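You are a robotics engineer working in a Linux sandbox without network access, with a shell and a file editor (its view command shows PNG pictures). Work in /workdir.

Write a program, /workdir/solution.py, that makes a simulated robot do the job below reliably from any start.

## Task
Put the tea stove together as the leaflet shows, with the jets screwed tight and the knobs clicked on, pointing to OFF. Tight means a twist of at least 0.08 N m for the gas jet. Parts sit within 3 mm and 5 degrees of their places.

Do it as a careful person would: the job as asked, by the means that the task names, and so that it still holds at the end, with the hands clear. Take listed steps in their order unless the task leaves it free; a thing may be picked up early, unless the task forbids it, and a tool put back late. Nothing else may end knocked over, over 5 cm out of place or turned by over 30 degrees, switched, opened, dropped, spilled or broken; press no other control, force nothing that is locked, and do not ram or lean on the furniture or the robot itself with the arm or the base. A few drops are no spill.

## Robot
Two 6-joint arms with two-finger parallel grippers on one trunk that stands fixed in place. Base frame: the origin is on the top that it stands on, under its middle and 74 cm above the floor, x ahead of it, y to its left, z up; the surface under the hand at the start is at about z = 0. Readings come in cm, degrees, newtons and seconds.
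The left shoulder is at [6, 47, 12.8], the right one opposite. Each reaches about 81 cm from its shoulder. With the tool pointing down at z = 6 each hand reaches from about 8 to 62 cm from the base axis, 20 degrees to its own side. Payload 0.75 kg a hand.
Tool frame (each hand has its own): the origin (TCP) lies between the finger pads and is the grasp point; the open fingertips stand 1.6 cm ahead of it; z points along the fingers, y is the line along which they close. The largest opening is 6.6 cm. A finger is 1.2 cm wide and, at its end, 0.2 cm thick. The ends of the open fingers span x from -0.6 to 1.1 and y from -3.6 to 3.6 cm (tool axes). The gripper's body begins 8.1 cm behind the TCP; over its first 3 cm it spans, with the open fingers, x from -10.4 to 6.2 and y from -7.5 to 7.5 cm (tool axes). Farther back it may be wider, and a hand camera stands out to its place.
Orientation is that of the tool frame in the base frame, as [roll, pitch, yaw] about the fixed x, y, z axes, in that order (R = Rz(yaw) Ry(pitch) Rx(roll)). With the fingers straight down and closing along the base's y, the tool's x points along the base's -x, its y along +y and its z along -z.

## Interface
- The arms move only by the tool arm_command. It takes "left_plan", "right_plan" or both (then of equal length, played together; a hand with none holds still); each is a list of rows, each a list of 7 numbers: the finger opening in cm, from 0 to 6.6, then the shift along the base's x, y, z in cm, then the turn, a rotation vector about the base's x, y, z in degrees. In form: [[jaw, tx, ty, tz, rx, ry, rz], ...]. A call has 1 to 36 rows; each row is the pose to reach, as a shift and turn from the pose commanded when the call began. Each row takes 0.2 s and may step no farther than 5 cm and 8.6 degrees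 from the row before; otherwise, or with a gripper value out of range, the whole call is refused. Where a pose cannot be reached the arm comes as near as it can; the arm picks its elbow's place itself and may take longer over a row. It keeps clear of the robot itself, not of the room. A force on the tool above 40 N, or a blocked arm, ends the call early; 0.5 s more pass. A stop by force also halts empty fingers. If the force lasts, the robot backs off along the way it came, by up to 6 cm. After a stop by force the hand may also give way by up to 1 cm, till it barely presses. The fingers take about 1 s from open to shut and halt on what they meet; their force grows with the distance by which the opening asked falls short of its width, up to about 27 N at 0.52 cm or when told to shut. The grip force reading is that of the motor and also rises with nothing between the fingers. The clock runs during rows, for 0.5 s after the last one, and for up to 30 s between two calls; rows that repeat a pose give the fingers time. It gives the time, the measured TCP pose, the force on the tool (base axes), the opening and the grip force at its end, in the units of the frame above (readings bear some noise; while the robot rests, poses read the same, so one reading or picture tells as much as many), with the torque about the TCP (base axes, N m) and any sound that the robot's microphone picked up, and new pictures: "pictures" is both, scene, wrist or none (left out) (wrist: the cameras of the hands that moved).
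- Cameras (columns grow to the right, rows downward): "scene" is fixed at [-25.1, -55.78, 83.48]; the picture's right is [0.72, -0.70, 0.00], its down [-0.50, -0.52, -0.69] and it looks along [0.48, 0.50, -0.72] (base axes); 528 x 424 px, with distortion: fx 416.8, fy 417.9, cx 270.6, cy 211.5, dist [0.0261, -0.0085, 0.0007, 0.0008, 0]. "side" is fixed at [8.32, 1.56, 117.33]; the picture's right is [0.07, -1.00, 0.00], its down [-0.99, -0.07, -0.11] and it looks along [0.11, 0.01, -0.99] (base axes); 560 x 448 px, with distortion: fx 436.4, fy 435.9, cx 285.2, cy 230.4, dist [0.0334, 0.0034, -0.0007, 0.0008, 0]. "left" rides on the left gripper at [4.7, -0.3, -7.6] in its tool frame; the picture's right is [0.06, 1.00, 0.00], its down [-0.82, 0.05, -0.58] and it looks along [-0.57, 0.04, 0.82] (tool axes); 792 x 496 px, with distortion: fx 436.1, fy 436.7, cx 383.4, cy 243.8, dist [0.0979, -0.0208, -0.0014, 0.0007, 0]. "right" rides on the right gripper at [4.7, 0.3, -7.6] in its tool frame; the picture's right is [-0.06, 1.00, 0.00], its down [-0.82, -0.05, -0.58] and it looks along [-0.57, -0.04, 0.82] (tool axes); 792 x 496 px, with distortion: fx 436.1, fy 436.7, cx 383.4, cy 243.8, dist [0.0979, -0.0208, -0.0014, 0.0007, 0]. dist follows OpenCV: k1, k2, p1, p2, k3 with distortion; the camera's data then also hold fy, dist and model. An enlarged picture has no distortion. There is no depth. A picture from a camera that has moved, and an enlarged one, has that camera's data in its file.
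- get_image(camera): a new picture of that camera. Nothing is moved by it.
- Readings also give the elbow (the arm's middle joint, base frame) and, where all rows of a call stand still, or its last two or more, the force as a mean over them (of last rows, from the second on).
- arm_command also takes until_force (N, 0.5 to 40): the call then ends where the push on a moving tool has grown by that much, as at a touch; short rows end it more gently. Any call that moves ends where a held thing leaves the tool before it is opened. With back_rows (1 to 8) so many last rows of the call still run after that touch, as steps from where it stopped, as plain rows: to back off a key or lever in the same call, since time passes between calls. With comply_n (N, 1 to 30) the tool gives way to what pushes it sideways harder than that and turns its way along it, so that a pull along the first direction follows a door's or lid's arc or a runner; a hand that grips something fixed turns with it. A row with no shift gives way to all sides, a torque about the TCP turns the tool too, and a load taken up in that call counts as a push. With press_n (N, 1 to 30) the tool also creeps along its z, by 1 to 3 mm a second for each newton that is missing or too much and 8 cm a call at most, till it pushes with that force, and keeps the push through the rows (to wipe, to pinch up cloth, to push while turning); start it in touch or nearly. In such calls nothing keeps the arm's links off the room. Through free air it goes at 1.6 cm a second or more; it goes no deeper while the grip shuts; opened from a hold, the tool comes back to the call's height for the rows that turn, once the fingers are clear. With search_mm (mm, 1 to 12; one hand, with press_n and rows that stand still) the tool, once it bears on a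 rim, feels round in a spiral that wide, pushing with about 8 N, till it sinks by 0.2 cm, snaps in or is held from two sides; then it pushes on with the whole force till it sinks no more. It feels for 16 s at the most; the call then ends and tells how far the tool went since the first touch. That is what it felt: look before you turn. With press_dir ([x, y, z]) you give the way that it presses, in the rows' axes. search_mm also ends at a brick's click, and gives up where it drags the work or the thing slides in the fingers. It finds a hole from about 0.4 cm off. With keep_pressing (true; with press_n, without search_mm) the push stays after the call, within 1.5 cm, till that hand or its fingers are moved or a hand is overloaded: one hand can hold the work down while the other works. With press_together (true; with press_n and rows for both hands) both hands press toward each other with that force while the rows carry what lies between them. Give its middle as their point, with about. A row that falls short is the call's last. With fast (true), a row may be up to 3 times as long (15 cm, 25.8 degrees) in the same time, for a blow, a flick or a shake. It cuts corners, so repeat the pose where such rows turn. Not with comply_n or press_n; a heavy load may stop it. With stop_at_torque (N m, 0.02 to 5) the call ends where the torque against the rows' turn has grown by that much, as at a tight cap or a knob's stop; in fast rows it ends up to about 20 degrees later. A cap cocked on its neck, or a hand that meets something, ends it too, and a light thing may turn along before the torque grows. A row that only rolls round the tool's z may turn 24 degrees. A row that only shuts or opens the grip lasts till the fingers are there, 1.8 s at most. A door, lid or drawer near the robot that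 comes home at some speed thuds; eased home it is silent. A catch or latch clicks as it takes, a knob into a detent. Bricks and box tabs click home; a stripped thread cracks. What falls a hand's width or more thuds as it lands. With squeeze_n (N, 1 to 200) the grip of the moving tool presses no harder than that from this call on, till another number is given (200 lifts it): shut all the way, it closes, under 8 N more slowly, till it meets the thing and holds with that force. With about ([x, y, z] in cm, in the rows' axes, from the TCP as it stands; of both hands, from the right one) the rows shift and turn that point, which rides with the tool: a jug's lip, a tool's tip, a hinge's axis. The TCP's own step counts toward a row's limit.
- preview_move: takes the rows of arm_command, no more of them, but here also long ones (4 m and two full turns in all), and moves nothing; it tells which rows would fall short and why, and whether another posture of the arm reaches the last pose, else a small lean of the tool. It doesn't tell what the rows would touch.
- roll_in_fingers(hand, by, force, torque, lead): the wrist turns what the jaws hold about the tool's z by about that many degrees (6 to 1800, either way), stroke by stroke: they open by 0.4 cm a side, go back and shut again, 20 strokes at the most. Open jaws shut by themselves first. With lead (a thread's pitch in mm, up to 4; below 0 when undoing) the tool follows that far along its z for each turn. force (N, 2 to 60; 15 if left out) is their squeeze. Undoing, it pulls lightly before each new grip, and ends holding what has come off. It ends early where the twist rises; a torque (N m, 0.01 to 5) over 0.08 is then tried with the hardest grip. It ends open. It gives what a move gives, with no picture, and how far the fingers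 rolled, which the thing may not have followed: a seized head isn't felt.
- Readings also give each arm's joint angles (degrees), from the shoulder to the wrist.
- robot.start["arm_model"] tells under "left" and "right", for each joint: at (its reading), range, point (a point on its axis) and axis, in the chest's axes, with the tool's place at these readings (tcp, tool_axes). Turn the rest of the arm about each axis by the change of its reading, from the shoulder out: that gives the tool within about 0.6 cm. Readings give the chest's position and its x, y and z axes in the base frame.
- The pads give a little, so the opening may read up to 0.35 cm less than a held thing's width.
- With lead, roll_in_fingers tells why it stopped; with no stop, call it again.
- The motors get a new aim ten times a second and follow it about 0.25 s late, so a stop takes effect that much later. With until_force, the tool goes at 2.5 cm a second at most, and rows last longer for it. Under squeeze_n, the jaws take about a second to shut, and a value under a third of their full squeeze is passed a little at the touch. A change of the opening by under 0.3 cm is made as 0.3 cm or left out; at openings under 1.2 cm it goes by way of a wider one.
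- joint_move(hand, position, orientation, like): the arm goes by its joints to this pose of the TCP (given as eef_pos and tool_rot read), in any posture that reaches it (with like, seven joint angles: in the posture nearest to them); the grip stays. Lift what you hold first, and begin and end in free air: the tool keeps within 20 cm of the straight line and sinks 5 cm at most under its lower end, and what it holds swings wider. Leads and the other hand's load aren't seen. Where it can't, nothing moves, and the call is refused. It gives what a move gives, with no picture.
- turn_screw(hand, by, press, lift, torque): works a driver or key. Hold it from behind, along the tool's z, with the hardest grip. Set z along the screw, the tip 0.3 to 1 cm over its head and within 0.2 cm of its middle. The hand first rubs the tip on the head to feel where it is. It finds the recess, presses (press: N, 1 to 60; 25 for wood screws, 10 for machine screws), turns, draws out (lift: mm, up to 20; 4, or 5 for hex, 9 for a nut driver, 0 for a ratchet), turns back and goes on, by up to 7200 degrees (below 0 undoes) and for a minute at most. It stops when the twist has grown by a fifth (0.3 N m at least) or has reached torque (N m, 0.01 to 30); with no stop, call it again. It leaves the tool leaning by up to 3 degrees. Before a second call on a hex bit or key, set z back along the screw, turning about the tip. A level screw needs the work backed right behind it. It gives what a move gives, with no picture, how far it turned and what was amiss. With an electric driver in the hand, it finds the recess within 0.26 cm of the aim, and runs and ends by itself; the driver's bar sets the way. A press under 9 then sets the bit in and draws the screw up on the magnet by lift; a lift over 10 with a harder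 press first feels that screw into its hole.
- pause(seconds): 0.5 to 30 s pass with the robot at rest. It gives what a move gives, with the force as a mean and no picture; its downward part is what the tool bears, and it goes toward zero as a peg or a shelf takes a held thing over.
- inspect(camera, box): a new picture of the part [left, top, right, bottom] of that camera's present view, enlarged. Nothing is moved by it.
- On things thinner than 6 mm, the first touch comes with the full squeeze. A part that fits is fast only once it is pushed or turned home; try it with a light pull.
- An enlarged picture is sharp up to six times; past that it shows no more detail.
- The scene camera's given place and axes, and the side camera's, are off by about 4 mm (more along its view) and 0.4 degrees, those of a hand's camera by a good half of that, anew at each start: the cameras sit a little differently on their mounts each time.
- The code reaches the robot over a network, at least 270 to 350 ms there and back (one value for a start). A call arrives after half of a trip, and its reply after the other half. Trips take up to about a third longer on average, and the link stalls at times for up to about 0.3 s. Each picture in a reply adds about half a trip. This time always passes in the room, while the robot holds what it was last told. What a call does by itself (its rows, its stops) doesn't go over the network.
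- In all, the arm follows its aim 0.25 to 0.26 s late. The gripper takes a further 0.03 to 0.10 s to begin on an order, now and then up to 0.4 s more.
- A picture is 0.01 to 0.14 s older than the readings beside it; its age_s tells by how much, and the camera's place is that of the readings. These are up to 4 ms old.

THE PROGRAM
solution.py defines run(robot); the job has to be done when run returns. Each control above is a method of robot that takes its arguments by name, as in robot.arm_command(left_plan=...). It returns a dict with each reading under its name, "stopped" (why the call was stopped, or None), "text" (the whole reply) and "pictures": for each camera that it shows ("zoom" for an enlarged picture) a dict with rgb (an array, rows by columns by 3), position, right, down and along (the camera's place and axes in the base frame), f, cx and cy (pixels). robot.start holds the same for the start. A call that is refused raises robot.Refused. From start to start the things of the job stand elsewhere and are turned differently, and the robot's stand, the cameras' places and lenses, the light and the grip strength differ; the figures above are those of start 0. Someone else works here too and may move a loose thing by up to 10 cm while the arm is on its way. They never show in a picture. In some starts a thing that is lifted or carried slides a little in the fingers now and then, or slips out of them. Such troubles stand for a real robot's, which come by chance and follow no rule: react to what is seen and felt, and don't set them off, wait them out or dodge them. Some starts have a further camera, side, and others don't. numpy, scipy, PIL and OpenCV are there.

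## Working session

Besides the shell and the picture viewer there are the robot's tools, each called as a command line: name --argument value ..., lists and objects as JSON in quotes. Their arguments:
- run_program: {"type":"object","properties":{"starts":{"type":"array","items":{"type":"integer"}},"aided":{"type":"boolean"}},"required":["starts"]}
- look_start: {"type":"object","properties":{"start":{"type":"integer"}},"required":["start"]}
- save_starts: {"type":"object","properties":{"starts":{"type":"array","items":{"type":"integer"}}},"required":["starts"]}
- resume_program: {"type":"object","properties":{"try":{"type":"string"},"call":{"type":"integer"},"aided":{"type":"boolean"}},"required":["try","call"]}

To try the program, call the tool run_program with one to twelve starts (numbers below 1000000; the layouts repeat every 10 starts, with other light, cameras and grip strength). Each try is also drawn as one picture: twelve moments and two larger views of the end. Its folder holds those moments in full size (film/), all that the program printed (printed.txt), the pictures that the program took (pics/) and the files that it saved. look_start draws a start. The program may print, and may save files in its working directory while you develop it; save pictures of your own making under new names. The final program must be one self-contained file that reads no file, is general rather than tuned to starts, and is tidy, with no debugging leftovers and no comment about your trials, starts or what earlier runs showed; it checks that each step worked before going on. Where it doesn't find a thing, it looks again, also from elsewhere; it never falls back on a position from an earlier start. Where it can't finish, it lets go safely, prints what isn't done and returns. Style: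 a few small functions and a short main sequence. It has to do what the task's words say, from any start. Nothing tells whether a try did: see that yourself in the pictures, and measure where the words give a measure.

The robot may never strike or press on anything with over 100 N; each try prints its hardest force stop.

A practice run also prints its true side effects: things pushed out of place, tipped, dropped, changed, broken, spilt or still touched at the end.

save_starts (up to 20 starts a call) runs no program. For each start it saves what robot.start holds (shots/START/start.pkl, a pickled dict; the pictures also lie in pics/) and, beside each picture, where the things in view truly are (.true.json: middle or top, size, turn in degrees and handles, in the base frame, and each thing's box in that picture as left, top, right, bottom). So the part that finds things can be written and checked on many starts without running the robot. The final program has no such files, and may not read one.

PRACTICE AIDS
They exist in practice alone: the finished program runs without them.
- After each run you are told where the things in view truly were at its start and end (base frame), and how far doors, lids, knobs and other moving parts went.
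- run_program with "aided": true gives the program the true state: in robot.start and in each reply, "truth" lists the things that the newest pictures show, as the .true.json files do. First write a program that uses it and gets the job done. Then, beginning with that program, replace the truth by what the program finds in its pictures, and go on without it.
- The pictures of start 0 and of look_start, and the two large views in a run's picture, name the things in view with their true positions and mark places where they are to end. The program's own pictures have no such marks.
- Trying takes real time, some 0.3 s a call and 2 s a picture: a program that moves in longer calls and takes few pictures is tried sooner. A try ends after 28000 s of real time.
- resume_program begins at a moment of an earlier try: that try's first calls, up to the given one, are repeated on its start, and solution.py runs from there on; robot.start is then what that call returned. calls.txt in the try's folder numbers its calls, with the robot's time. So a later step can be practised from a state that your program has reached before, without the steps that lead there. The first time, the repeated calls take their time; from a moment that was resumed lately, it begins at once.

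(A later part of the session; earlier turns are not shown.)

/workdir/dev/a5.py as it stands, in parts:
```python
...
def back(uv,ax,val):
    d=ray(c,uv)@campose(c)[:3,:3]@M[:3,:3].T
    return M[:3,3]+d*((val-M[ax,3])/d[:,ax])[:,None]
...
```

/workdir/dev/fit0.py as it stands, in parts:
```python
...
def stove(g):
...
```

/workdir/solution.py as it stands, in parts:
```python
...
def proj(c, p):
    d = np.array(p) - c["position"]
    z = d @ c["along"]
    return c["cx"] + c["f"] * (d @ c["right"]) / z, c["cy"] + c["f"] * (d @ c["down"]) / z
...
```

View /workdir/v/a.png

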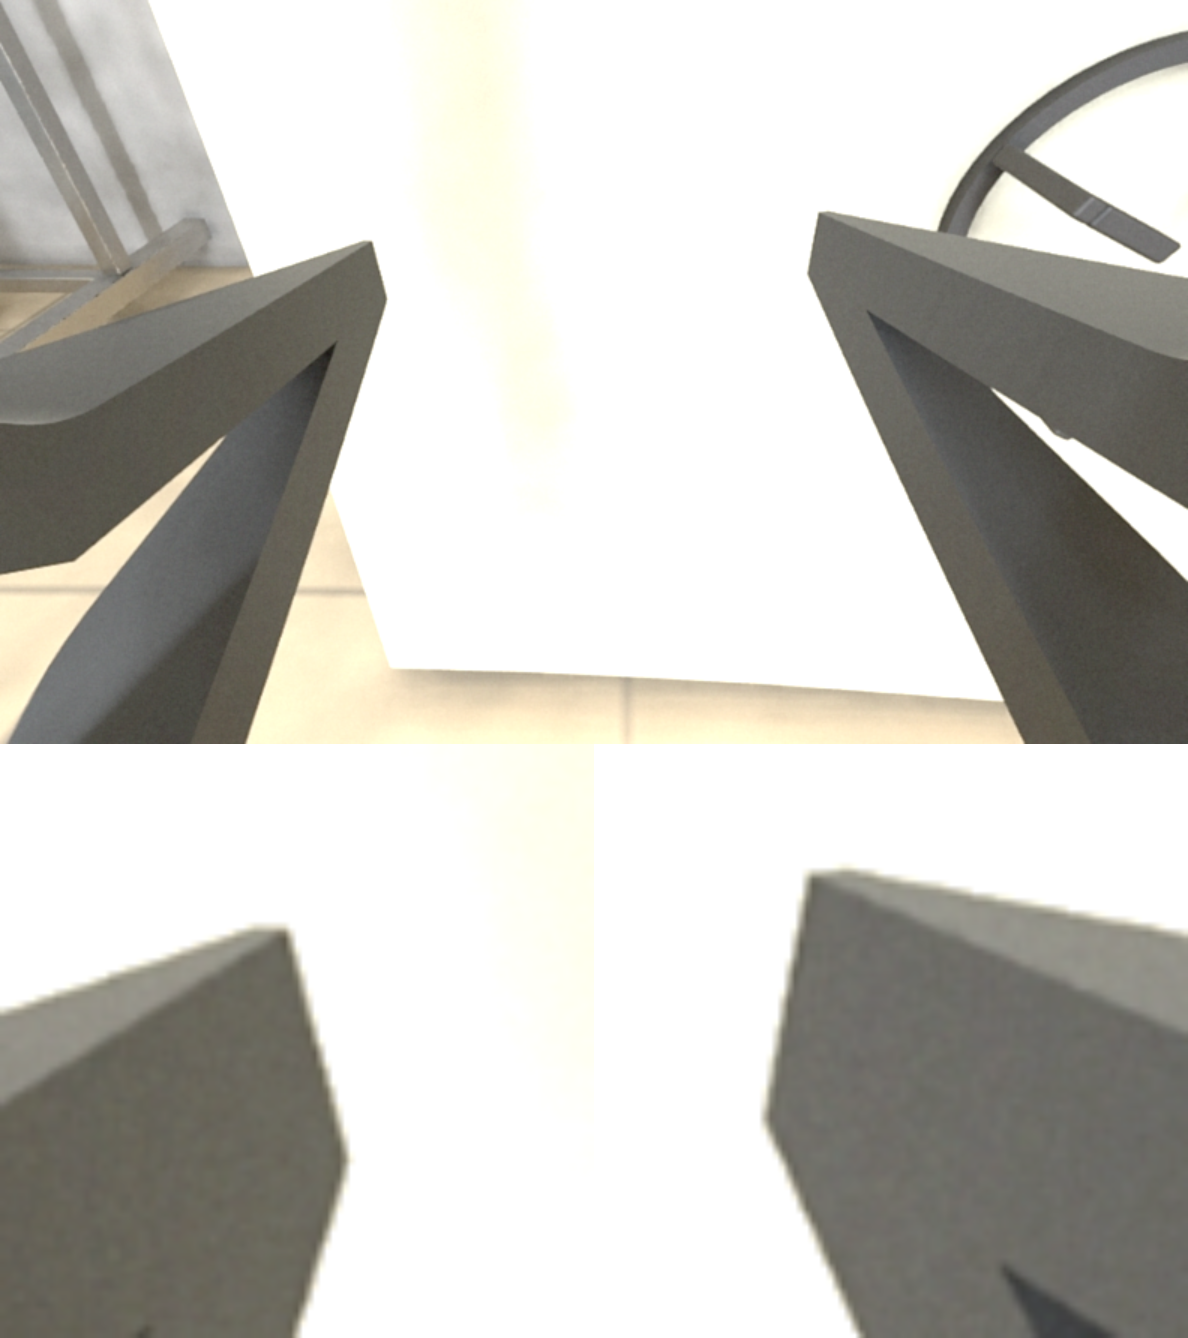

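```bash
mkdir -p /workdir/src; cd /workdir/src; cat > 10_geometry.py <<'E'
"""Put the tea stove together, step by step as its leaflet shows.

Everything is located by fitting the outlines of simple 3-D shapes to the edges in pictures.
Each arm first learns its true kinematics by looking at the stove. Each part is then picked up,
measured in the fingers, steered to its seat under the hand camera, and checked there.
Lengths are in cm and angles in degrees; a pose is a 4 x 4 matrix in the base frame.
"""
import itertools

import cv2
import numpy as np
from numpy.linalg import inv, norm
from scipy.optimize import least_squares
from scipy.spatial.transform import Rotation


class Trouble(Exception):
    """A step did not work."""


# ---------------------------------------------------------------- geometry

def pose(shift=(0, 0, 0), turn=(0, 0, 0)):
    """The pose with this position and rotation vector."""
    result = np.eye(4)
    result[:3, :3] = cv2.Rodrigues(np.radians(np.array(turn, float)))[0]
    result[:3, 3] = shift
    return result


def flat(x, y, z=0.0, yaw=0.0):
    return pose((x, y, z), (0, 0, yaw))


def moved(frame, points):
    return np.asarray(points) @ frame[:3, :3].T + frame[:3, 3]


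def turn_of(frame):
    return Rotation.from_matrix(frame[:3, :3]).as_rotvec(degrees=True)


def gap(start, goal):
    """Shift and turn, in base axes, that lead from one pose to another."""
    return np.r_[goal[:3, 3] - start[:3, 3], turn_of(goal @ inv(start))]


def shifted(frame, step):
    """The pose after a shift and a turn about its own origin, both in base axes."""
    result = pose(turn=step[3:] if len(step) > 3 else (0, 0, 0)) @ frame
    result[:3, 3] = frame[:3, 3] + step[:3]
    return result


def heading(vector):
    return np.degrees(np.arctan2(vector[1], vector[0]))


def tilt_of(frame):
    return np.degrees(np.arccos(np.clip(frame[2, 2], -1, 1)))


def wrapped(angle, period=360):
    return (angle + period / 2) % period - period / 2


def hand_pose(place, yaw, lean=0.0):
    """Fingers down, with the camera looking towards yaw; lean swings the fingers that way too."""
    return flat(*place, yaw) @ pose(turn=(0, 180 - lean, 0))


def box(xs, ys, zs):
    return np.array(list(itertools.product(xs, ys, zs)), float)


def lathe(*profile, at=(0, 0), sides=48):
    """Points of a solid of revolution, from (radius, height) pairs."""
    a = np.linspace(0, 2 * np.pi, sides, endpoint=False)
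    return np.vstack([np.c_[at[0] + r * np.cos(a), at[1] + r * np.sin(a), np.full(sides, z)]
                      for r, z in profile])


E
cat > 20_shapes.py <<'E'
# ---------------------------------------------------------------- shapes
# A shape is a list of convex pieces (points, contrast, solid). Contrast names what the inside
# has more of than the outside. Solid pieces merge into one outline; the others are markings.

CONTRASTS = {"dark": (-.33, -.33, -.33), "light": (.33, .33, .33), "red": (1, -1, 0),
             "brass": (.7, .3, -1), "any": (0, 0, 0)}
TOP = 5.2
BURNERS = {"large": (2.4, 8.5), "small": (2.4, -8.5)}
SPINDLES = {"large": (-7.6, 14), "small": (-7.6, -14)}


def stove_shape():
    pieces = [(box((-10.04, 10.04), (-17.06, 17.06), (TOP - .22, TOP - .03)), "any", False)]
    for size, side in (("large", 1), ("small", -1)):
        burner, spindle = BURNERS[size], SPINDLES[size]
        pieces += [
            (lathe((6.12, TOP), (6.12, TOP + .2), (5.83, TOP + .52), at=burner), "dark", False),
            (lathe((2.35, TOP + 1.03), at=burner), "light", False),
            (lathe((.29, TOP + .52), (.29, TOP + 1.12), (.17, TOP + 1.32), at=burner, sides=16), "brass", False),
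            (lathe((.28, TOP), (.28, TOP + 1.1), (.18, TOP + 1.2), at=spindle, sides=16), "brass", False),
            (box((-5.5, -4.5), (12.8 * side, 15.2 * side), [TOP + .02]), "red", False),
            (box((-8.7, -7.3), (5 * side, 10 * side), [TOP + .02]), "light", False)]
    return pieces


STOVE = stove_shape()


def finger(side, opening):
    """Hull of one finger in the tool frame."""
    inner = side * (opening / 2 - .03)
    return np.vstack([box((-.3, .8), (inner, inner + side * .3), [1.65]),
                      box((-1.6, 2.1), (inner, inner + side * 2.2), [-6])])


E
cat > 30_vision.py <<'E'
# ---------------------------------------------------------------- pictures

class View:
    """A picture with its camera, and a mask of what is hidden behind other things."""

    def __init__(self, picture, camera=None):
        self.rgb = cv2.GaussianBlur(picture["rgb"].astype(np.float32), (0, 0), .8)
        self.camera = given_camera(picture) if camera is None else camera
        self.focal = np.array([picture["f"], picture.get("fy", picture["f"])])
        self.centre = np.array([picture["cx"], picture["cy"]])
        self.lens = picture.get("dist", np.zeros(5))
        self.hidden = np.zeros(self.rgb.shape[:2], np.uint8)

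    def rays(self, points):
        local = moved(inv(self.camera), points)
        return local[..., :2] / np.maximum(local[..., 2:], .5)

    def pixels(self, points):
        x, y = np.moveaxis(self.rays(points), -1, 0)
        k1, k2, p1, p2, _ = self.lens
        r2 = np.minimum(x * x + y * y, 2)
        gain = 1 + r2 * (k1 + k2 * r2)
        bend = np.stack([2 * p1 * x * y + p2 * (r2 + 2 * x * x), p1 * (r2 + 2 * y * y) + 2 * p2 * x * y], -1)
        return (np.stack([x * gain, y * gain], -1) + np.clip(bend, -.02, .02)) * self.focal + self.centre

    def covered(self, pixels, mask):
        """Which pixels lie in the mask or outside the picture."""
        u, v = np.moveaxis(np.rint(pixels).astype(int), -1, 0)
        rows, columns = mask.shape
        outside = (u < 3) | (v < 3) | (u > columns - 4) | (v > rows - 4)
        return outside | (mask[np.clip(v, 0, rows - 1), np.clip(u, 0, columns - 1)] > 0)

    def outline(self, points, spacing):
        """Evenly spaced points round the outline of a convex piece, and the outline's direction."""
        rays = self.rays(points).astype(np.float32)
        order = cv2.convexHull(rays, returnPoints=False)[:, 0]
        after = np.roll(order, -1)
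        lengths = norm(rays[after] - rays[order], axis=1) * self.focal[0] + 1e-9
        ends = np.cumsum(lengths)
        count = int(np.clip(ends[-1] / spacing, 10, 500))
        marks = (np.arange(count) + .5) / count * ends[-1]
        k = np.searchsorted(ends, marks)
        sides = points[after[k]] - points[order[k]]
        return points[after[k]] - sides * ((ends[k] - marks) / lengths[k])[:, None], sides

    def paint(self, mask, points, margin=0):
        rays = self.rays(points).astype(np.float32)
        hull = points[cv2.convexHull(rays, returnPoints=False)[:, 0]]
        dense = np.linspace(hull, np.roll(hull, -1, 0), 1 if len(points) > 30 else 12, False, axis=1)
        polygon = np.rint(np.clip(self.pixels(dense.reshape(-1, 3)), -2e4, 2e4)).astype(np.int32)
        cv2.fillPoly(mask, [polygon], 1)
        if margin:
            cv2.polylines(mask, [polygon], True, 1, 2 * margin)

    def hide(self, shape, frame, margin=4):
        for points, _, solid in shape:
            if solid:
                self.paint(self.hidden, moved(frame, points), margin)
        return self

    def edge_points(self, shape, frame, spacing=6):
        """Where a shape's edges should show: points, pixels, outward normals and contrasts."""
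        body = np.zeros_like(self.hidden)
        found = []
        for points, contrast, solid in shape:
            points = moved(frame, points)
            if solid:
                self.paint(body, points)
            rim, sides = self.outline(points, spacing)
            found.append(np.c_[rim, sides, np.tile([*CONTRASTS[contrast], solid], (len(rim), 1))])
        rim, sides, contrasts, solid = np.split(np.vstack(found), [3, 6, 9], axis=1)
        pixels = self.pixels(rim)
        along = self.pixels(rim + 1e-3 * sides) - pixels
        normals = along[:, ::-1] * (1, -1) / (norm(along, axis=1, keepdims=True) + 1e-12)
        inner = (solid[:, 0] > 0) & self.covered(pixels + 2.5 * normals, body)
        keep = ~inner & ~self.covered(pixels, self.hidden) & (moved(inv(self.camera), rim)[:, 2] > 1)
        return rim[keep], pixels[keep], normals[keep], contrasts[keep]

    def sample(self, pixels):
        return cv2.remap(self.rgb, pixels.astype(np.float32), None, cv2.INTER_LINEAR,
                         borderMode=cv2.BORDER_REPLICATE)

    def nearest_edges(self, pixels, normals, contrasts, reach):
        """For each edge point, the best fitting edge along its normal, and a weight for it."""
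        steps = np.arange(-reach - 1.5, reach + 1.6, .5)
        lines = pixels[:, None] + normals[:, None] * steps[:, None]
        sideways = 1.5 * normals[:, None, ::-1] * (1, -1)
        profile = (self.sample(lines - sideways) + self.sample(lines) + self.sample(lines + sideways)) / 3
        drop = profile[:, :-4] - profile[:, 4:]
        strength = np.where(contrasts.any(axis=1)[:, None], np.einsum("nsc,nc->ns", drop, contrasts),
                            norm(drop, axis=2) / 1.7)
        before, here, after, steps = strength[:, :-2], strength[:, 1:-1], strength[:, 2:], steps[3:-3]
        score = ((here >= before) & (here > after)) * np.sqrt(np.maximum(here, 0)) * np.exp(-.5 * (steps / reach) ** 2)
        best = np.arange(len(pixels)), score.argmax(axis=1)
        curve = np.minimum((before - 2 * here + after)[best], -1e-6)
        offsets = steps[best[1]] + .25 * np.clip((before - after)[best] / curve, -1, 1)
        return pixels + normals * offsets[:, None], np.clip((here[best] - 2) / 5, 0, 1) * (score[best] > 0)

    def map_of(self, image, low, high, height, cell):
        """An image of this view as seen from above on a level plane, and which cells it shows."""
        xs, ys = np.arange(low[0], high[0], cell), np.arange(low[1], high[1], cell)
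        grid = np.dstack([*np.meshgrid(xs, ys), np.full((len(ys), len(xs)), height)])
        pixels = self.pixels(grid)
        seen = ~self.covered(pixels, self.hidden) & ((grid - self.camera[:3, 3]) @ self.camera[:3, 2] > 1)
        return cv2.remap(image, pixels.astype(np.float32), None, cv2.INTER_LINEAR), seen, grid


def given_camera(picture):
    axes = np.array([picture["right"], picture["down"], picture["along"]]).T
    return pose(picture["position"], Rotation.from_matrix(axes).as_rotvec(degrees=True))


class Fit:
    """The pose near a guess at which a shape's outline lies on the edges in the views.

    spread says how far it may shift and turn, in the axes of pivot (by default its own);
    reaches say how far to look for edges, in pixels, round by round.
    quality is the share of the outline that was found, and weight the inverse covariance.
    """

    def __init__(self, views, shape, guess, spread, reaches=(12, 8, 5, 3, 2), pivot=None):
        pivot = guess if pivot is None else pivot
        prior = np.diag(1 / np.maximum(spread, 1e-4) ** 2)
        self.pose, self.quality, self.count, self.weight = guess, 0.0, 0, prior
        change = np.zeros(6)

        def placed(values):
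            return pivot @ pose(values[:3], values[3:]) @ inv(pivot) @ guess

        def misses(values):
            frame = placed(values)
            return np.concatenate([((view.pixels(moved(frame, rim)) - edges) * normals).sum(axis=1)
                                   for view, rim, normals, edges, _ in matches])

        for reach in reaches:
            matches = []
            for view in views:
                rim, pixels, normals, contrasts = view.edge_points(shape, self.pose)
                if len(rim):
                    matches.append((view, moved(inv(self.pose), rim), normals,
                                    *view.nearest_edges(pixels, normals, contrasts, reach)))
            if not matches:
                self.quality = 0.0
                return
            trust = np.concatenate([match[-1] for match in matches])
            miss = misses(change)
            slope = np.array([misses(change + 1e-3 * axis) - miss for axis in np.eye(6)]).T * 1e3
            for scale in np.maximum(np.array([.7, .4, .3, .2, .2]) * reach, .8):
                weights = trust / (1 + (miss / scale) ** 2) ** 2 / scale ** 2
                self.weight = slope.T @ (slope * weights[:, None]) + prior
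                step = -np.linalg.solve(self.weight, slope.T @ (weights * miss) + prior @ change)
                change, miss = change + step, miss + slope @ step
            self.pose, self.count = placed(change), len(miss)
            self.quality = float(np.mean(trust * (abs(miss) < 1.5)))


def slid(view, shape, guess, reach):
    """The guess after the sideways shift, up to reach pixels, that best lays it on the edges."""
    _, pixels, normals, contrasts = view.edge_points(shape, guess, 9)
    blur = max(1.2, reach / 25)
    smooth = cv2.GaussianBlur(view.rgb, (0, 0), blur)
    slopes = np.stack([cv2.Scharr(smooth, -1, 1, 0), cv2.Scharr(smooth, -1, 0, 1)], 2) / 32
    slopes[cv2.dilate(view.hidden, np.ones((7, 7))) > 0] = 0
    size = 2 * reach + 1
    score = np.zeros((size, size), np.float32)
    for contrast in np.unique(contrasts, axis=0):
        field = slopes @ contrast.astype(np.float32) if contrast.any() else slopes.mean(axis=3)
        field = field / (norm(field, axis=2, keepdims=True) + 3 / blur)
        field = np.pad(field, ((reach, reach), (reach, reach), (0, 0)))
        these = (contrasts == contrast).all(axis=1)
        for (u, v), normal in zip(np.rint(pixels[these]).astype(int), normals[these].astype(np.float32)):
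            match = -field[v:v + size, u:u + size] @ normal
            score += (np.maximum(match, 0) if contrast.any() else abs(match)) ** 3
    if not score.any():
        return guess
    down, right = np.array(np.unravel_index(score.argmax(), score.shape)) - reach
    depth = (guess[:3, 3] - view.camera[:3, 3]) @ view.camera[:3, 2]
    return shifted(guess, view.camera[:3, :2] @ (np.array([right, down]) / view.focal * depth))


def peaks(score, grid, floor, apart):
    """The places of a score map's local maxima above floor, best first."""
    top = (score >= cv2.dilate(score, np.ones((apart, apart)))) & (score > floor)
    return grid[top][np.argsort(-score[top])]


def ring_mean(image, seen, inner, outer, cell):
    """Mean of a map over the seen part of a ring round each cell, and the share that is seen."""
    n = int(outer / cell) + 1
    radius = np.hypot(*np.mgrid[-n:n + 1, -n:n + 1]) * cell
    kernel = ((radius >= inner) & (radius <= outer)).astype(np.float32)
    kernel /= kernel.sum()
    share = cv2.filter2D(seen.astype(np.float32), -1, kernel)
    return cv2.filter2D(image * seen, -1, kernel) / np.maximum(share, 1e-3), share


def find_stove(view):
    """The best fit of the stove in a view, tried at each dark disc of a drip plate's size."""
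    cell = .4
    shade, seen, grid = view.map_of(np.log(view.rgb.mean(axis=2) + 10), (10, -50), (70, 50), TOP + .6, cell)
    plate, share = ring_mean(shade, seen, 3, 5.6, cell)
    outside, collar = ring_mean(shade, seen, 6.5, 7.5, cell)[0], ring_mean(shade, seen, 1.7, 2.4, cell)[0]
    score = np.minimum(outside - plate, 2 * (collar - plate)) * (share > .5)
    discs = peaks(score, grid, .03, 11)[:4, :2]
    guesses = [flat(*(a + b) / 2, 0, heading(a - b) - 90) @ flat(-BURNERS["large"][0], 0)
               for a, b in itertools.permutations(discs, 2) if abs(norm(a - b) - 17) < 2.5 and a[1] > b[1]]
    guesses += [flat(*disc, 0, yaw) @ inv(flat(*burner))
                for disc in discs[:2] for burner in BURNERS.values() for yaw in (-20, -7, 7, 20)]
    best = None
    for guess in guesses:
        fit = Fit([view], STOVE, guess, (2, 2, .5, .4, .4, 8), (8, 6, 4, 3, 2))
        if fit.count > 60 and (best is None or fit.quality > best.quality):
            best = fit
        if best and best.quality > .7:
            break
    return best


E
cat > 40_arm.py <<'E'
# ---------------------------------------------------------------- arms

class Arm:
    """One arm. Poses going in and out are true ones: the readings, corrected by calibration."""

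    JOINTS = [0, 1, 3, 4, 5, 6]
    ERROR_SPREAD = np.array([4] * 6 + [.25] * 3 + [.3] * 3 + [1] * 3 + [1] * 3)

    def __init__(self, robot, name):
        self.robot, self.name, self.side = robot, name, 1 if name == "left" else -1
        start, model = robot.start, robot.start["arm_model"][name]
        self.home, self.limits, points, axes = (np.array(model[key], float)[self.JOINTS]
                                                for key in ("at", "range", "point", "axis"))
        self.points, self.axes = points + start["chest position"], axes / norm(axes, axis=1, keepdims=True)
        self.home_tool = pose(np.add(model["tcp"], start["chest position"]),
                              Rotation.from_matrix(np.array(model["tool_axes"]).T).as_rotvec(degrees=True))
        self.shoulder = self.points[1]
        self.errors, self.sightings = np.zeros(18), []
        self.read(start)
        self.mount = inv(self.chain(self.joints)[0]) @ given_camera(start["pictures"][name])
        self.jaw = self.opening
        self.aim, self.way = self.joints.copy(), np.zeros(6)

    def chain(self, joints):
        """The tool's pose as the motors reckon it, its Jacobian, and where the joints are."""
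        frame, axes, points = np.eye(4), [], []
        for axis, point, angle in zip(self.axes, self.points, joints - self.home):
            axes.append(frame[:3, :3] @ axis)
            points.append(moved(frame, point))
            turn = pose(turn=axis * angle)
            turn[:3, 3] = point - turn[:3, :3] @ point
            frame = frame @ turn
        tool = frame @ self.home_tool
        return tool, np.c_[np.radians(np.cross(axes, tool[:3, 3] - np.array(points))), axes].T, points

    def solve(self, tool, joints):
        """The joints near the given ones that reach a pose, and by how much they miss it."""
        for _ in range(30):
            reached, jacobian, _ = self.chain(joints)
            miss = gap(reached, tool)
            if norm(miss) < 2e-3:
                break
            step = np.linalg.solve(jacobian.T @ jacobian + 1e-4 * np.eye(6), jacobian.T @ miss)
            joints = joints + step * min(1, 25 / (abs(step).max() + 1e-9))
        return joints, norm(miss)

    def true_poses(self, joints, errors=None):
        """Tool and camera, given the errors of joint zeros, camera mount and base."""
        e = self.errors if errors is None else errors
        tool = pose(e[12:15], e[15:]) @ self.chain(joints + e[:6])[0]
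        return tool, tool @ self.mount @ pose(e[6:9], e[9:12])

    def joints_for(self, tool, near):
        joints, miss = self.solve(inv(pose(self.errors[12:15], self.errors[15:])) @ tool, near + self.errors[:6])
        return joints - self.errors[:6], miss

    def read(self, reply):
        turn = Rotation.from_euler("xyz", reply[self.name + "_tool_rot"], degrees=True).as_rotvec(degrees=True)
        rough = np.array(reply[self.name + "_joint angles"], float)[self.JOINTS]
        joints, miss = self.solve(pose(reply[self.name + "_eef_pos"], turn), rough)
        self.joints = joints if miss < .01 and abs(joints - rough).max() < 1.5 else rough
        self.tool, self.camera = self.true_poses(self.joints)
        self.opening, self.force = reply[self.name + "_width"], np.array(reply[self.name + "_wrist_force"])
        self.reply = reply

    def play(self, joints):
        """How far each joint's aim swings, against friction, before the joint turns back."""
        return np.array([.4, 1.4, .9, .6, .5, .5])

    def send(self, aims, rest=0, **options):
        """One call that leads the motors' aims through these joint angles."""
        start = self.chain(self.aim)[0]
        rows = [[float(self.jaw), *map(float, gap(start, self.chain(aim)[0]))] for aim in aims]
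        self.read(self.robot.arm_command(**{self.name + "_plan": rows + rows[-1:] * rest}, **options))
        self.aim = aims[-1]
        if self.reply["stopped"]:
            self.aim, self.way = self.joints.copy(), np.zeros(6)
        return not self.reply["stopped"]

    def follow(self, tools, **options):
        """Go through these poses, one a row, taking up each joint's play where it turns back."""
        joints, aims = self.joints, []
        middle = self.aim - self.joints - self.way * self.play(joints) / 2
        for tool in tools:
            before, (joints, _) = joints, self.joints_for(tool, joints)
            self.way = np.where(abs(joints - before) > .04, np.sign(joints - before), self.way)
            aims.append(joints + middle + self.way * self.play(joints) / 2)
        for first in range(0, len(aims), 22):
            if not self.send(aims[first:first + 22], **options):
                return False
        return True

    def line(self, goal, pace=1.5, **options):
        step = gap(self.tool, goal)
        count = int(max(norm(step[:3]) / pace, norm(step[3:]) / 4)) + 1
        return self.follow([shifted(self.tool, step * k / count) for k in range(1, count + 1)], **options)

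    def polar(self, tool):
        """Bearing and distance from the shoulder, height, yaw against the bearing, and lean."""
        out = tool[:2, 3] - self.shoulder[:2]
        yaw = heading(tool[:2, 1]) - 90
        lean = turn_of(inv(hand_pose((0, 0, 0), yaw)) @ tool)
        return np.r_[heading(out), norm(out), tool[2, 3], wrapped(yaw - heading(out)), lean]

    def from_polar(self, values):
        bearing, distance, height, yaw = values[:4]
        place = self.shoulder[:2] + distance * flat(0, 0, 0, bearing)[:2, 0]
        return hand_pose((*place, height), bearing + yaw) @ pose(turn=values[4:])

    def swing(self, goal, **options):
        """Go round the shoulder to a pose, easing in and out."""
        start, end = self.polar(self.tool), self.polar(goal)
        change = end - start
        length = norm([np.radians(change[0]) * max(start[1], end[1]), change[1], change[2]])
        turn = max(abs(change[0] + change[3]), abs(change[3])) + norm(change[4:])
        count = int(max(length / 2.4, turn / 4.8)) + 2
        ease = np.cumsum(np.minimum(1, np.minimum(np.arange(count) + 1, count - np.arange(count)) / 3))
        return self.follow([self.from_polar(start + change * share) for share in ease / ease[-1]], **options)

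    def look(self, rest=1):
        self.send([self.aim], rest=rest, pictures="wrist")
        view = View(self.reply["pictures"][self.name], self.camera)
        return view.hide([(finger(side, self.opening), "", True) for side in (1, -1)], self.tool, 8)

    def learn(self, stove, fit):
        """Refit the arm's errors, given one more fit of the stove made about the tool's pose."""
        camera = stove @ inv(fit.pose) @ self.camera
        spread = 4 * inv(fit.weight) + np.diag([.04] * 3 + [.08] * 3) ** 2
        self.sightings.append((self.joints, camera, np.linalg.cholesky(inv(spread)).T))

        def misses(errors):
            rows = [errors / self.ERROR_SPREAD]
            for joints, seen, whiten in self.sightings:
                tool, expected = self.true_poses(joints, errors)
                off = inv(tool) @ seen @ inv(expected) @ tool
                rows.append(whiten @ np.r_[off[:3, 3], turn_of(off)])
            return np.concatenate(rows)

        self.errors = least_squares(misses, self.errors, loss="soft_l1", f_scale=2, x_scale=self.ERROR_SPREAD,
                                    diff_step=None, ftol=1e-4).x
        self.read(self.reply)


E
cat > ../build.sh <<'E'
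#!/bin/bash
# usage: build.sh [dev files...]
cd /workdir; cat src/[1-8]*.py > /tmp/lib.py; cp /tmp/lib.py dev/lib.py
if [ $# -eq 0 ]; then cat /tmp/lib.py src/90_main.py > solution.py; else cat /tmp/lib.py "$@" > solution.py; fi
python3 -m py_compile solution.py
E
chmod +x ../build.sh; cd ../dev; cat > devtools.py <<'E'
import pickle, json, glob, sys, os
def loadpic(path):
    path = path[:-4] if path.endswith('.png') else path
    c = {k: (np.array(v) if isinstance(v, list) else v) for k, v in json.load(open(path + '.json')).items()}
    c['rgb'] = cv2.imread(path + '.png')[:, :, ::-1].copy()
    return c
def draw(view, items, sc=1, mask=True, crop=None):
    im = cv2.resize(np.clip(view.rgb[:, :, ::-1], 0, 255).astype(np.uint8), None, fx=sc, fy=sc, interpolation=cv2.INTER_CUBIC).copy()
    if mask:
        for c in cv2.findContours(view.hidden, cv2.RETR_LIST, cv2.CHAIN_APPROX_SIMPLE)[0]:
            cv2.polylines(im, [(c * sc).astype(np.int32)], True, (255, 200, 0), 1)
    for shape, frame in items:
        rim, px, n, con = view.edge_points(shape, frame)
        if not len(rim): continue
        e, w = view.nearest_edges(px, n, con, 2)
        for p, ee, ww in zip(px, e, w):
            q = ((p + .5) * sc - .5) * 16
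            cv2.circle(im, (int(q[0]), int(q[1])), 18, (0, 255, 0) if ww > .4 and norm(ee - p) < 1.5 else (255, 0, 255), -1, cv2.LINE_AA, 4)
    return im
np.set_printoptions(precision=2, suppress=True, linewidth=200)
E
cat > e3.py <<'E'
def run(robot):
    pass
E
cd ..; ./build.sh dev/e3.py; cd dev; cat > t1.py <<'E'
exec(open('lib.py').read()); exec(open('devtools.py').read())
import time
for i in range(20):
    st=pickle.load(open(f'../shots/{i}/start.pkl','rb')); out=[]
    for cam in ('side','scene'):
        t=time.time(); v=View(st['pictures'][cam]); f=find_stove(v)
        out.append('%s none'%cam if f is None else '%s %s %.1f q%.2f n%d %.1fs'%(cam,f.pose[:3,3],heading(f.pose[:,0]),f.quality,f.count,time.time()-t))
    print(i,*out)
E
python3 t1.py
```

```text
0 side [35.11  0.39  0.41] -0.3 q0.97 n216 0.0s scene [ 65.09 -57.79  -0.07] -5.4 q0.25 n81 0.2s
1 side [39.65  4.9  -0.26] -0.0 q0.97 n225 0.0s scene [39.27  5.1  -0.7 ] -0.1 q0.89 n205 0.0s
2 side [39.64 -4.44 -0.15] 0.1 q0.67 n215 0.2s scene [40.08 -5.29  0.32] 0.5 q0.89 n216 0.0s
3 side [38.98 -5.26  0.49] 2.1 q0.53 n231 0.2s scene [ 42.75 -13.46   0.38] 5.9 q0.24 n224 0.2s
4 side [34.77 -0.01 -0.01] 0.0 q0.87 n195 0.0s scene [ 41.31 -33.65   0.02] 6.7 q0.27 n229 0.2s
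5 side [ 56.72 -18.21   0.29] -7.5 q0.29 n213 0.2s scene [ 30.16 -18.27   0.16] 21.3 q0.25 n213 0.2s
6 side [34.34  9.6   0.18] 0.0 q0.99 n216 0.0s scene [37.41 41.61 -0.17] -7.2 q0.19 n186 0.2s
7 side [38.89 -4.52  0.06] -0.0 q0.97 n215 0.0s scene [ 50.44 -33.43  -0.22] 5.7 q0.22 n198 0.2s
8 side [39.67  4.91  0.22] -0.1 q1.00 n215 0.2s scene [ 66.9  -19.65   0.13] -23.1 q0.34 n173 0.2s
9 side [39.26 -5.22 -0.13] 0.0 q0.86 n218 0.0s scene [65.48 27.92  0.01] 9.1 q0.33 n173 0.2s
10 side [34.92 -0.27 -0.21] -0.2 q0.92 n205 0.0s scene [33.65  0.07  0.09] 0.2 q0.99 n215 0.1s
11 side [39.58  4.63  0.1 ] -0.2 q0.97 n199 0.0s scene [ 40.97 -19.96   0.1 ] 10.3 q0.29 n202 0.2s
12 side [39.37 -4.74 -0.05] -0.2 q0.69 n218 0.2s scene [59.79 -7.46 -0.33] 4.9 q0.29 n194 0.2s
13 side [37.94 30.42 -0.05] 19.2 q0.22 n215 0.2s scene [ 68.09 -32.91  -0.23] 6.3 q0.33 n182 0.2s
14 side [34.89  0.08 -0.6 ] 0.1 q0.95 n204 0.0s scene [ 33.14 -20.78   0.08] -4.7 q0.23 n241 0.2s
15 side [39.62 -9.86  0.24] 0.0 q0.71 n217 0.1s scene [ 39.55 -10.12   0.34] 0.0 q0.93 n208 0.0s
16 side [35.02 10.32  0.94] -0.1 q0.99 n208 0.0s scene [ 24.28 -46.71  -0.08] 2.8 q0.19 n193 0.2s
17 side [ 53.76 -30.03  -0.14] -22.7 q0.28 n186 0.2s scene [40.15 -5.79  0.29] 0.5 q0.92 n204 0.0s
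18 side [39.6   5.05  0.28] -0.1 q0.99 n218 0.0s scene [  5.89 -41.66   0.08] -8.4 q0.21 n135 0.2s
19 side [40.22 -5.5   0.03] -0.4 q0.66 n220 0.2s scene [ 28.34 -28.27  -0.11] 91.0 q0.24 n197 0.2s
```

```bash
cd /workdir/src; python3 - <<'E'
s=open('30_vision.py').read()
a=s.index('    def map_of('); b=s.index('def given_camera')
s=s[:a]+'''    def from_above(self, middle, reach, cell):
        """The square of a level plane round middle, redrawn as a view from far above."""
        steps = np.arange(-reach, reach + cell / 2, cell)
        grid = np.dstack([*np.meshgrid(steps, -steps), np.zeros((len(steps),) * 2)]) + middle
        pixels = self.pixels(grid)
        picture = {"rgb": self.sample(pixels), "f": 1e3 / cell, "cx": reach / cell, "cy": reach / cell}
        view = View(picture, pose(np.add(middle, (0, 0, 1e3)), (180, 0, 0)))
        view.hidden[self.covered(pixels, self.hidden) | ((grid - self.camera[:3, 3]) @ self.camera[:3, 2] < 1)] = 1
        return view, grid


'''+s[b:]
a=s.index('def find_stove')
s=s[:a]+'''def find_stove(view):
    """The best fit of the stove in a view."""
    above, _ = view.from_above((38, 0, TOP + .3), 45, .25)
    fits = []
    for yaw in sorted(range(-24, 25, 4), key=abs):
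        guess = slid(above, STOVE, flat(38, 0, 0, yaw), 100)
        fits.append(Fit([view], STOVE, guess, (2, 2, .5, .4, .4, 4), (6, 4, 3, 2, 2)))
        if fits[-1].quality > .7:
            break
    return max(fits, key=lambda fit: fit.quality * min(fit.count, 100))


'''
s=s.replace("blur = max(1.2, reach / 25)","blur = np.clip(reach / 25, 1.2, 2.5)")
open('30_vision.py','w').write(s)
E
cd ..; ./build.sh dev/e3.py; cd dev; python3 t1.py
```

```text
0 side [35.11  0.39  0.41] -0.3 q0.97 n216 0.1s scene [34.67  0.32  0.47] -0.0 q0.99 n198 0.1s
1 side [39.65  4.9  -0.27] -0.0 q0.97 n225 0.1s scene [39.27  5.11 -0.69] -0.1 q0.88 n205 0.1s
2 side [39.63 -4.44 -0.14] 0.1 q0.67 n215 1.4s scene [40.08 -5.29  0.32] 0.5 q0.89 n216 0.1s
3 side [39.36 -5.16  0.6 ] -0.2 q0.65 n229 1.4s scene [39.83 -5.14  0.15] 0.0 q0.98 n211 0.1s
4 side [34.77 -0.01 -0.01] 0.0 q0.87 n195 0.1s scene [34.49  0.02  0.48] -0.2 q0.98 n206 0.1s
5 side [39.47 -9.88  0.35] 0.1 q0.83 n222 0.1s scene [ 39.32 -10.69   0.44] 0.2 q0.69 n204 1.3s
6 side [34.34  9.6   0.18] 0.0 q0.99 n216 0.1s scene [34.6  10.34  0.83] -0.3 q0.97 n201 0.1s
7 side [38.9  -4.52  0.05] -0.0 q0.98 n214 0.1s scene [39.47 -4.45  1.31] -0.1 q0.98 n222 0.1s
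8 side [39.66  4.91  0.23] -0.1 q1.00 n215 0.1s scene [39.67  6.33  0.41] 0.1 q0.93 n172 0.1s
9 side [39.26 -5.22 -0.14] 0.0 q0.86 n218 0.1s scene [39.2  -4.58  0.89] 0.1 q0.83 n194 0.1s
10 side [34.92 -0.27 -0.21] -0.2 q0.92 n205 0.1s scene [33.65  0.07  0.09] 0.2 q0.99 n215 0.1s
11 side [39.58  4.63  0.11] -0.2 q0.98 n199 0.1s scene [38.96  4.5   0.01] -0.2 q0.97 n186 0.1s
12 side [39.34 -4.75  0.05] -0.1 q0.70 n220 0.2s scene [39.92 -4.88  0.49] -0.0 q0.71 n199 0.1s
13 side [40.   -5.28  0.17] 0.1 q0.67 n224 1.3s scene [37.87 -5.54 -0.06] -0.2 q0.98 n209 0.1s
14 side [34.89  0.08 -0.6 ] 0.1 q0.95 n204 0.1s scene [33.87 -0.52  0.3 ] -0.1 q1.00 n223 0.1s
15 side [39.62 -9.86  0.24] 0.0 q0.71 n217 0.1s scene [ 39.56 -10.12   0.33] 0.0 q0.93 n208 0.1s
16 side [35.02 10.32  0.95] -0.1 q0.99 n208 0.1s scene [33.65 10.3   0.64] -0.2 q0.95 n201 0.1s
17 side [40.04 -4.41  0.22] 0.4 q0.90 n200 0.1s scene [40.15 -5.78  0.29] 0.5 q0.92 n204 0.1s
18 side [39.6   5.05  0.28] -0.1 q0.99 n218 0.1s scene [39.36  5.46  0.27] -0.3 q0.95 n199 0.1s
19 side [40.22 -5.5   0.04] -0.4 q0.66 n220 1.4s scene [40.74 -4.34 -0.14] 0.7 q0.84 n204 0.1s
```

```bash
cd /workdir/src; python3 - <<'E'
s=open('40_arm.py').read()
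s=s.replace('''    def look(self, rest=1):''','''    def reaches(self, tool):
        """The joints for a pose, or None if it is out of reach or near a joint's limit."""
        bearing, distance, _, yaw = self.polar(tool)[:4]
        wrist = moved(tool, (0, 0, -20)) - self.shoulder
        if norm(wrist) > 59.8 or norm(wrist[:2]) < 13:
            return None
        guess = np.array([-self.side * bearing, distance - 35, 135 - 1.2 * distance, 0, 80, -yaw])
        joints, miss = self.joints_for(tool, guess)
        inside = (joints > self.limits[:, 0] + 6).all() and (joints < self.limits[:, 1] - 6).all()
        return joints if miss < .01 and inside and joints[4] > 12 else None

    def park(self):
        self.swing(shifted(self.tool, np.r_[0, 0, max(0, 24 - self.tool[2, 3])]))
        self.swing(hand_pose(self.shoulder + (21, 0, 17), 0))

    def viewpoint(self, target, yaw, lean, distance):
        """A pose that has the target in the camera's clear view, drawn in until it is reachable."""
        out = np.r_[target[:2] - self.shoulder[:2], 0]
        tool = hand_pose((0, 0, 0), heading(out) + yaw, lean)
        tool[:3, 3] = target - moved(tool, moved(self.mount, np.array([0, -.27, 1]) * distance))
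        for _ in range(20):
            if self.reaches(tool) is not None:
                return tool
            back = tool[:2, 3] - self.shoulder[:2]
            tool = shifted(tool, np.r_[back / norm(back) * (1.5 if norm(back) < 30 else -1.5), 0])
        return None

    def look(self, rest=1):''')
open('40_arm.py','w').write(s)
E
cat > 50_calib.py <<'E'
def sight_stove(arm, view, stove, doubt):
    """Fit the stove in a hand's view; doubt is how many degrees the hand may be off."""
    spread = np.array([.3] * 3 + [1] * 3) * doubt
    if doubt < 1:
        return Fit([view], STOVE, stove, spread, (8, 5, 3, 2), arm.tool)
    fits = []
    for turn in (0, 3, -3, 6, -6):
        guess = slid(view, STOVE, shifted(stove, np.r_[0, 0, 0, 0, 0, turn]), 70)
        fits.append(Fit([view], STOVE, guess, spread, (20, 14, 9, 6, 4, 3, 2), arm.tool))
        if fits[-1].quality > .8:
            break
    return max(fits, key=lambda fit: fit.quality)


def calibrate(arm, stove):
    """Learn the arm's errors from views of the stove in many postures."""
    for side, yaw, lean, distance in ((3, 0, 0, 33), (3, 70, 0, 28), (3, 0, 35, 42), (7, -70, 0, 28), (7, -50, 25, 24),
                                      (7, 0, -15, 25), (7, 50, 25, 24), (9, 0, 0, 18)):
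        goal = arm.viewpoint(moved(stove, (0, side * arm.side, TOP)), yaw, lean, distance)
        if goal is not None and arm.swing(goal):
            fit = sight_stove(arm, arm.look(), stove, 5 if len(arm.sightings) < 3 else 1.5)
            if fit.quality > .65 and fit.count > 100:
                arm.learn(stove, fit)
    if len(arm.sightings) < 5:
        raise Trouble(f"the {arm.name} hand cannot see the stove well enough")
E
cd ../dev; cat > hooks0.py <<'E'
LOG = []
_learn = Arm.learn
def learn(self, stove, fit):
    before = gap(stove, fit.pose)
    _learn(self, stove, fit)
    j, seen, w = self.sightings[-1]
    print(self.name, 'q%.2f n%d' % (fit.quality, fit.count), 'before', before, 'after', gap(self.camera, seen))
Arm.learn = learn
_send = Arm.send
def send(self, aims, rest=0, **o):
    ok = _send(self, aims, rest, **o)
    r = self.reply
    LOG.append(dict(arm=self.name, aim=self.aim.copy(), joints=self.joints.copy(), tool=self.tool, camera=self.camera, errors=self.errors.copy(), mount=self.mount, tag=TAG[0], r=r))
    if r['stopped']: print('STOPPED', self.name, r['stopped'])
    return ok
Arm.send = send
TAG = ['']
E
cat > e3.py <<'E'
def run(robot):
    arms = [Arm(robot, n) for n in ('left', 'right')]
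    for a in arms: a.park()
    pics = {c: robot.get_image(camera=c)['pictures'][c] for c in ('side', 'scene')}
    fit = max((find_stove(View(p)) for p in pics.values()), key=lambda f: f.quality)
    stove = flat(*fit.pose[:2, 3], 0, heading(fit.pose[:, 0]))
    for a in arms:
        TAG[0] = 'cal'
        calibrate(a, stove)
        print(a.errors)
        for r, z in ((52, 14), (38, 14), (22, 14)):
            TAG[0] = 'go'
            a.swing(a.from_polar(np.array([-a.side * 35, r, z, 0, 0, 0, 0])))
            c = a.aim.copy(); TAG[0] = 'play%d' % r; es = []
            for sg in (-1, 1, -1, 1):
                a.send([a.aim + (c + sg * np.array([1.2, 2, -2, 1.5, 1.2, 1.5]) - a.aim) * k / 6 for k in range(1, 7)])
                es.append((a.aim - a.joints) * np.sign([1.2, 2, -2, 1.5, 1.2, 1.5]))
            print(r, 'play', es[1] - es[0], es[3] - es[2])
        TAG[0] = 'survey'
        for b, r in ((-80, 40), (-80, 22), (-45, 22), (-45, 42), (-10, 42), (-10, 22), (25, 22)):
            a.swing(a.from_polar(np.array([a.side * b, r, 30, 0, 0, 0, 0]))); a.look()
        a.park()
    pickle.dump(dict(log=LOG, stove=stove, pics=pics, start=robot.start, sight={a.name: a.sightings for a in arms}), open('log.pkl', 'wb'))
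E
cd ..; ./build.sh dev/devtools.py dev/hooks0.py dev/e3.py
```

```text
(no output)
```

run_program --starts '[3]' --aided true

```text
start 3: the program crashed; ended at 0 s after 0 calls; force stops 0; side effects: none; picture: runs/006_start3/film.png
truly, at the start (base frame, cm): pan support middle [45.4, 23.5, 3.3], turned 144.0 degrees; mixer cup middle [34.3, 39.3, 1.5], turned -64.0 degrees; large flame crown middle [17.4, -29.8, 1.0], turned 76.0 degrees; large burner cap middle [23.6, 6.2, 0.9], turned 91.0 degrees; pan support middle [52.8, -35.9, 3.3], turned -175.0 degrees; mixer cup middle [32.8, -31.8, 1.5], turned -91.0 degrees; small flame crown middle [21.5, 31.3, 1.0], turned 81.0 degrees; small burner cap middle [24.0, -46.1, 0.9], turned -157.0 degrees; spill pan middle [17.2, -9.6, 1.3], turned 93.0 degrees; gas jet middle [19.4, 18.0, 0.8], turned 147.0 degrees; gas knob middle [59.6, 2.8, 1.3], turned 53.0 degrees; gas jet middle [27.1, -14.2, 0.8], turned 94.0 degrees; gas knob middle [20.2, -19.8, 1.3], turned 19.0 degrees
truly, at the end (base frame, cm): pan support middle [45.4, 23.5, 3.3], turned 144.0 degrees; mixer cup middle [34.3, 39.3, 1.5], turned -64.0 degrees; large flame crown middle [17.4, -29.8, 1.0], turned 76.0 degrees; large burner cap middle [23.6, 6.2, 0.9], turned 91.0 degrees; pan support middle [52.8, -35.9, 3.3], turned -175.0 degrees; mixer cup middle [32.8, -31.8, 1.5], turned -91.0 degrees; small flame crown middle [21.5, 31.3, 1.0], turned 81.0 degrees; small burner cap middle [24.0, -46.1, 0.9], turned -157.0 degrees; spill pan middle [17.2, -9.6, 1.3], turned 93.0 degrees; gas jet middle [19.4, 18.0, 0.8], turned 147.0 degrees; gas knob middle [59.6, 2.8, 1.3], turned 53.0 degrees; gas jet middle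 [27.1, -14.2, 0.8], turned 94.0 degrees; gas knob middle [20.2, -19.8, 1.3], turned 19.0 degrees
Traceback (most recent call last):
  File "solution.py", line 561, in run
    arms = [Arm(robot, n) for n in ('left', 'right')]
            ~~~^^^^^^^^^^
  File "solution.py", line 346, in __init__
    self.read(start)
    ~~~~~~~~~^^^^^^^
  File "solution.py", line 389, in read
    self.tool, self.camera = self.true_poses(self.joints)
                             ~~~~~~~~~~~~~~~^^^^^^^^^^^^^
  File "solution.py", line 378, in true_poses
    return tool, tool @ self.mount @ pose(e[6:9], e[9:12])
                        ^^^^^^^^^^
AttributeError: 'Arm' object has no attribute 'mount'
```

```bash
cd /workdir/src; python3 - <<'E'
s=open('40_arm.py').read()
s=s.replace("self.errors, self.sightings = np.zeros(18), []\n","self.errors, self.sightings, self.mount = np.zeros(18), [], np.eye(4)\n")
open('40_arm.py','w').write(s)
E
cd ..; ./build.sh dev/devtools.py dev/hooks0.py dev/e3.py; cd dev; cat > t2.py <<'E'
exec(open('lib.py').read()); exec(open('devtools.py').read())
class F:
    start=pickle.load(open('../shots/3/start.pkl','rb'))
for n in ('left','right'):
    a=Arm(F,n); stove=flat(39.5,-5)
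    print(a.polar(a.tool), gap(a.from_polar(a.polar(a.tool)),a.tool))
    for side, yaw, lean, distance in ((3, 0, 0, 33), (3, 70, 0, 28), (3, 0, 35, 42), (7, -70, 0, 28), (7, -50, 25, 24),(7, 0, -15, 25), (7, 50, 25, 24), (9, 0, 0, 18)):
        g=a.viewpoint(moved(stove, (0, side * a.side, TOP)), yaw, lean, distance)
        print(None if g is None else (g[:3,3], a.reaches(g)))
E
python3 t2.py
```

```text
[-49.32  35.19  27.86  49.11  -0.7    0.5   -0.  ] [ 0.  0.  0. -0. -0. -0.]
(array([31.96,  8.43, 29.77]), array([ 56.07,  28.99,  34.06,   0.01, 116.98,   0.36]))
(array([30.19,  4.3 , 24.9 ]), array([ 60.47,  31.13,  40.45,   0.05, 108.43,  74.78]))
(array([23.6 , 20.25, 26.75]), array([ 57.23, -29.15, 116.83,  -1.06,  57.37,   1.82]))
(array([39.08,  9.78, 24.9 ]), array([ 48.39,  33.98,  35.47,  -0.04, 110.56, -75.02]))
(array([41.62, 11.8 , 17.96]), array([ 35.71,  21.12,  73.78,  23.69,  76.27, -71.59]))
(array([32.46, 11.17, 22.45]), array([ 53.54,  30.45,  47.81,   0.06, 116.78,   0.16]))
(array([29.48,  2.39, 17.96]), array([ 71.17,  21.87,  72.62, -23.66,  76.72,  71.49]))
(array([38.48,  5.2 , 15.16]), array([52.16, 37.58, 48.21,  0.01, 94.25,  0.02]))
[ 63.81  51.88  23.42 -64.     0.7    0.4    0.  ] [ 0. -0.  0. -0. -0.  0.]
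(array([ 34.67, -12.97,  29.74]), array([ 49.9 ,  21.87,  46.02,   0.  , 112.15,   0.51]))
(array([ 41.74, -12.65,  24.87]), array([ 43.87,  32.97,  37.32,  -0.05, 109.71, -75.54]))
(array([ 22.15, -27.2 ,  26.69]), array([ 52.01, -41.97, 124.38,  -1.71,  62.67,   2.92]))
(array([34.91, -9.63, 24.87]), array([ 52.27,  25.26,  50.35,   0.05, 104.39,  75.97]))
(array([ 29.48, -11.1 ,  17.92]), array([ 67.56,   7.81,  93.13, -24.8 ,  72.24,  77.5 ]))
(array([ 37.51, -13.72,  22.44]), array([ 46.54,  34.76,  40.41,   0.08, 119.87,   0.26]))
(array([ 40.36, -22.03,  17.92]), array([ 25.19,   6.96,  94.27,  24.83,  71.89, -77.51]))
(array([ 38.26, -15.06,  15.14]), array([44.72, 19.57, 78.03,  0.  , 82.44,  0.1 ]))
```

```bash
cd /workdir; sed -i 's/135 - 1.2 \* distance, 0, 80, -yaw\]/135 - 1.2 * distance, 0, 80, self.side * yaw]/' src/40_arm.py; ./build.sh dev/devtools.py dev/hooks0.py dev/e3.py
```

```text
(no output)
```

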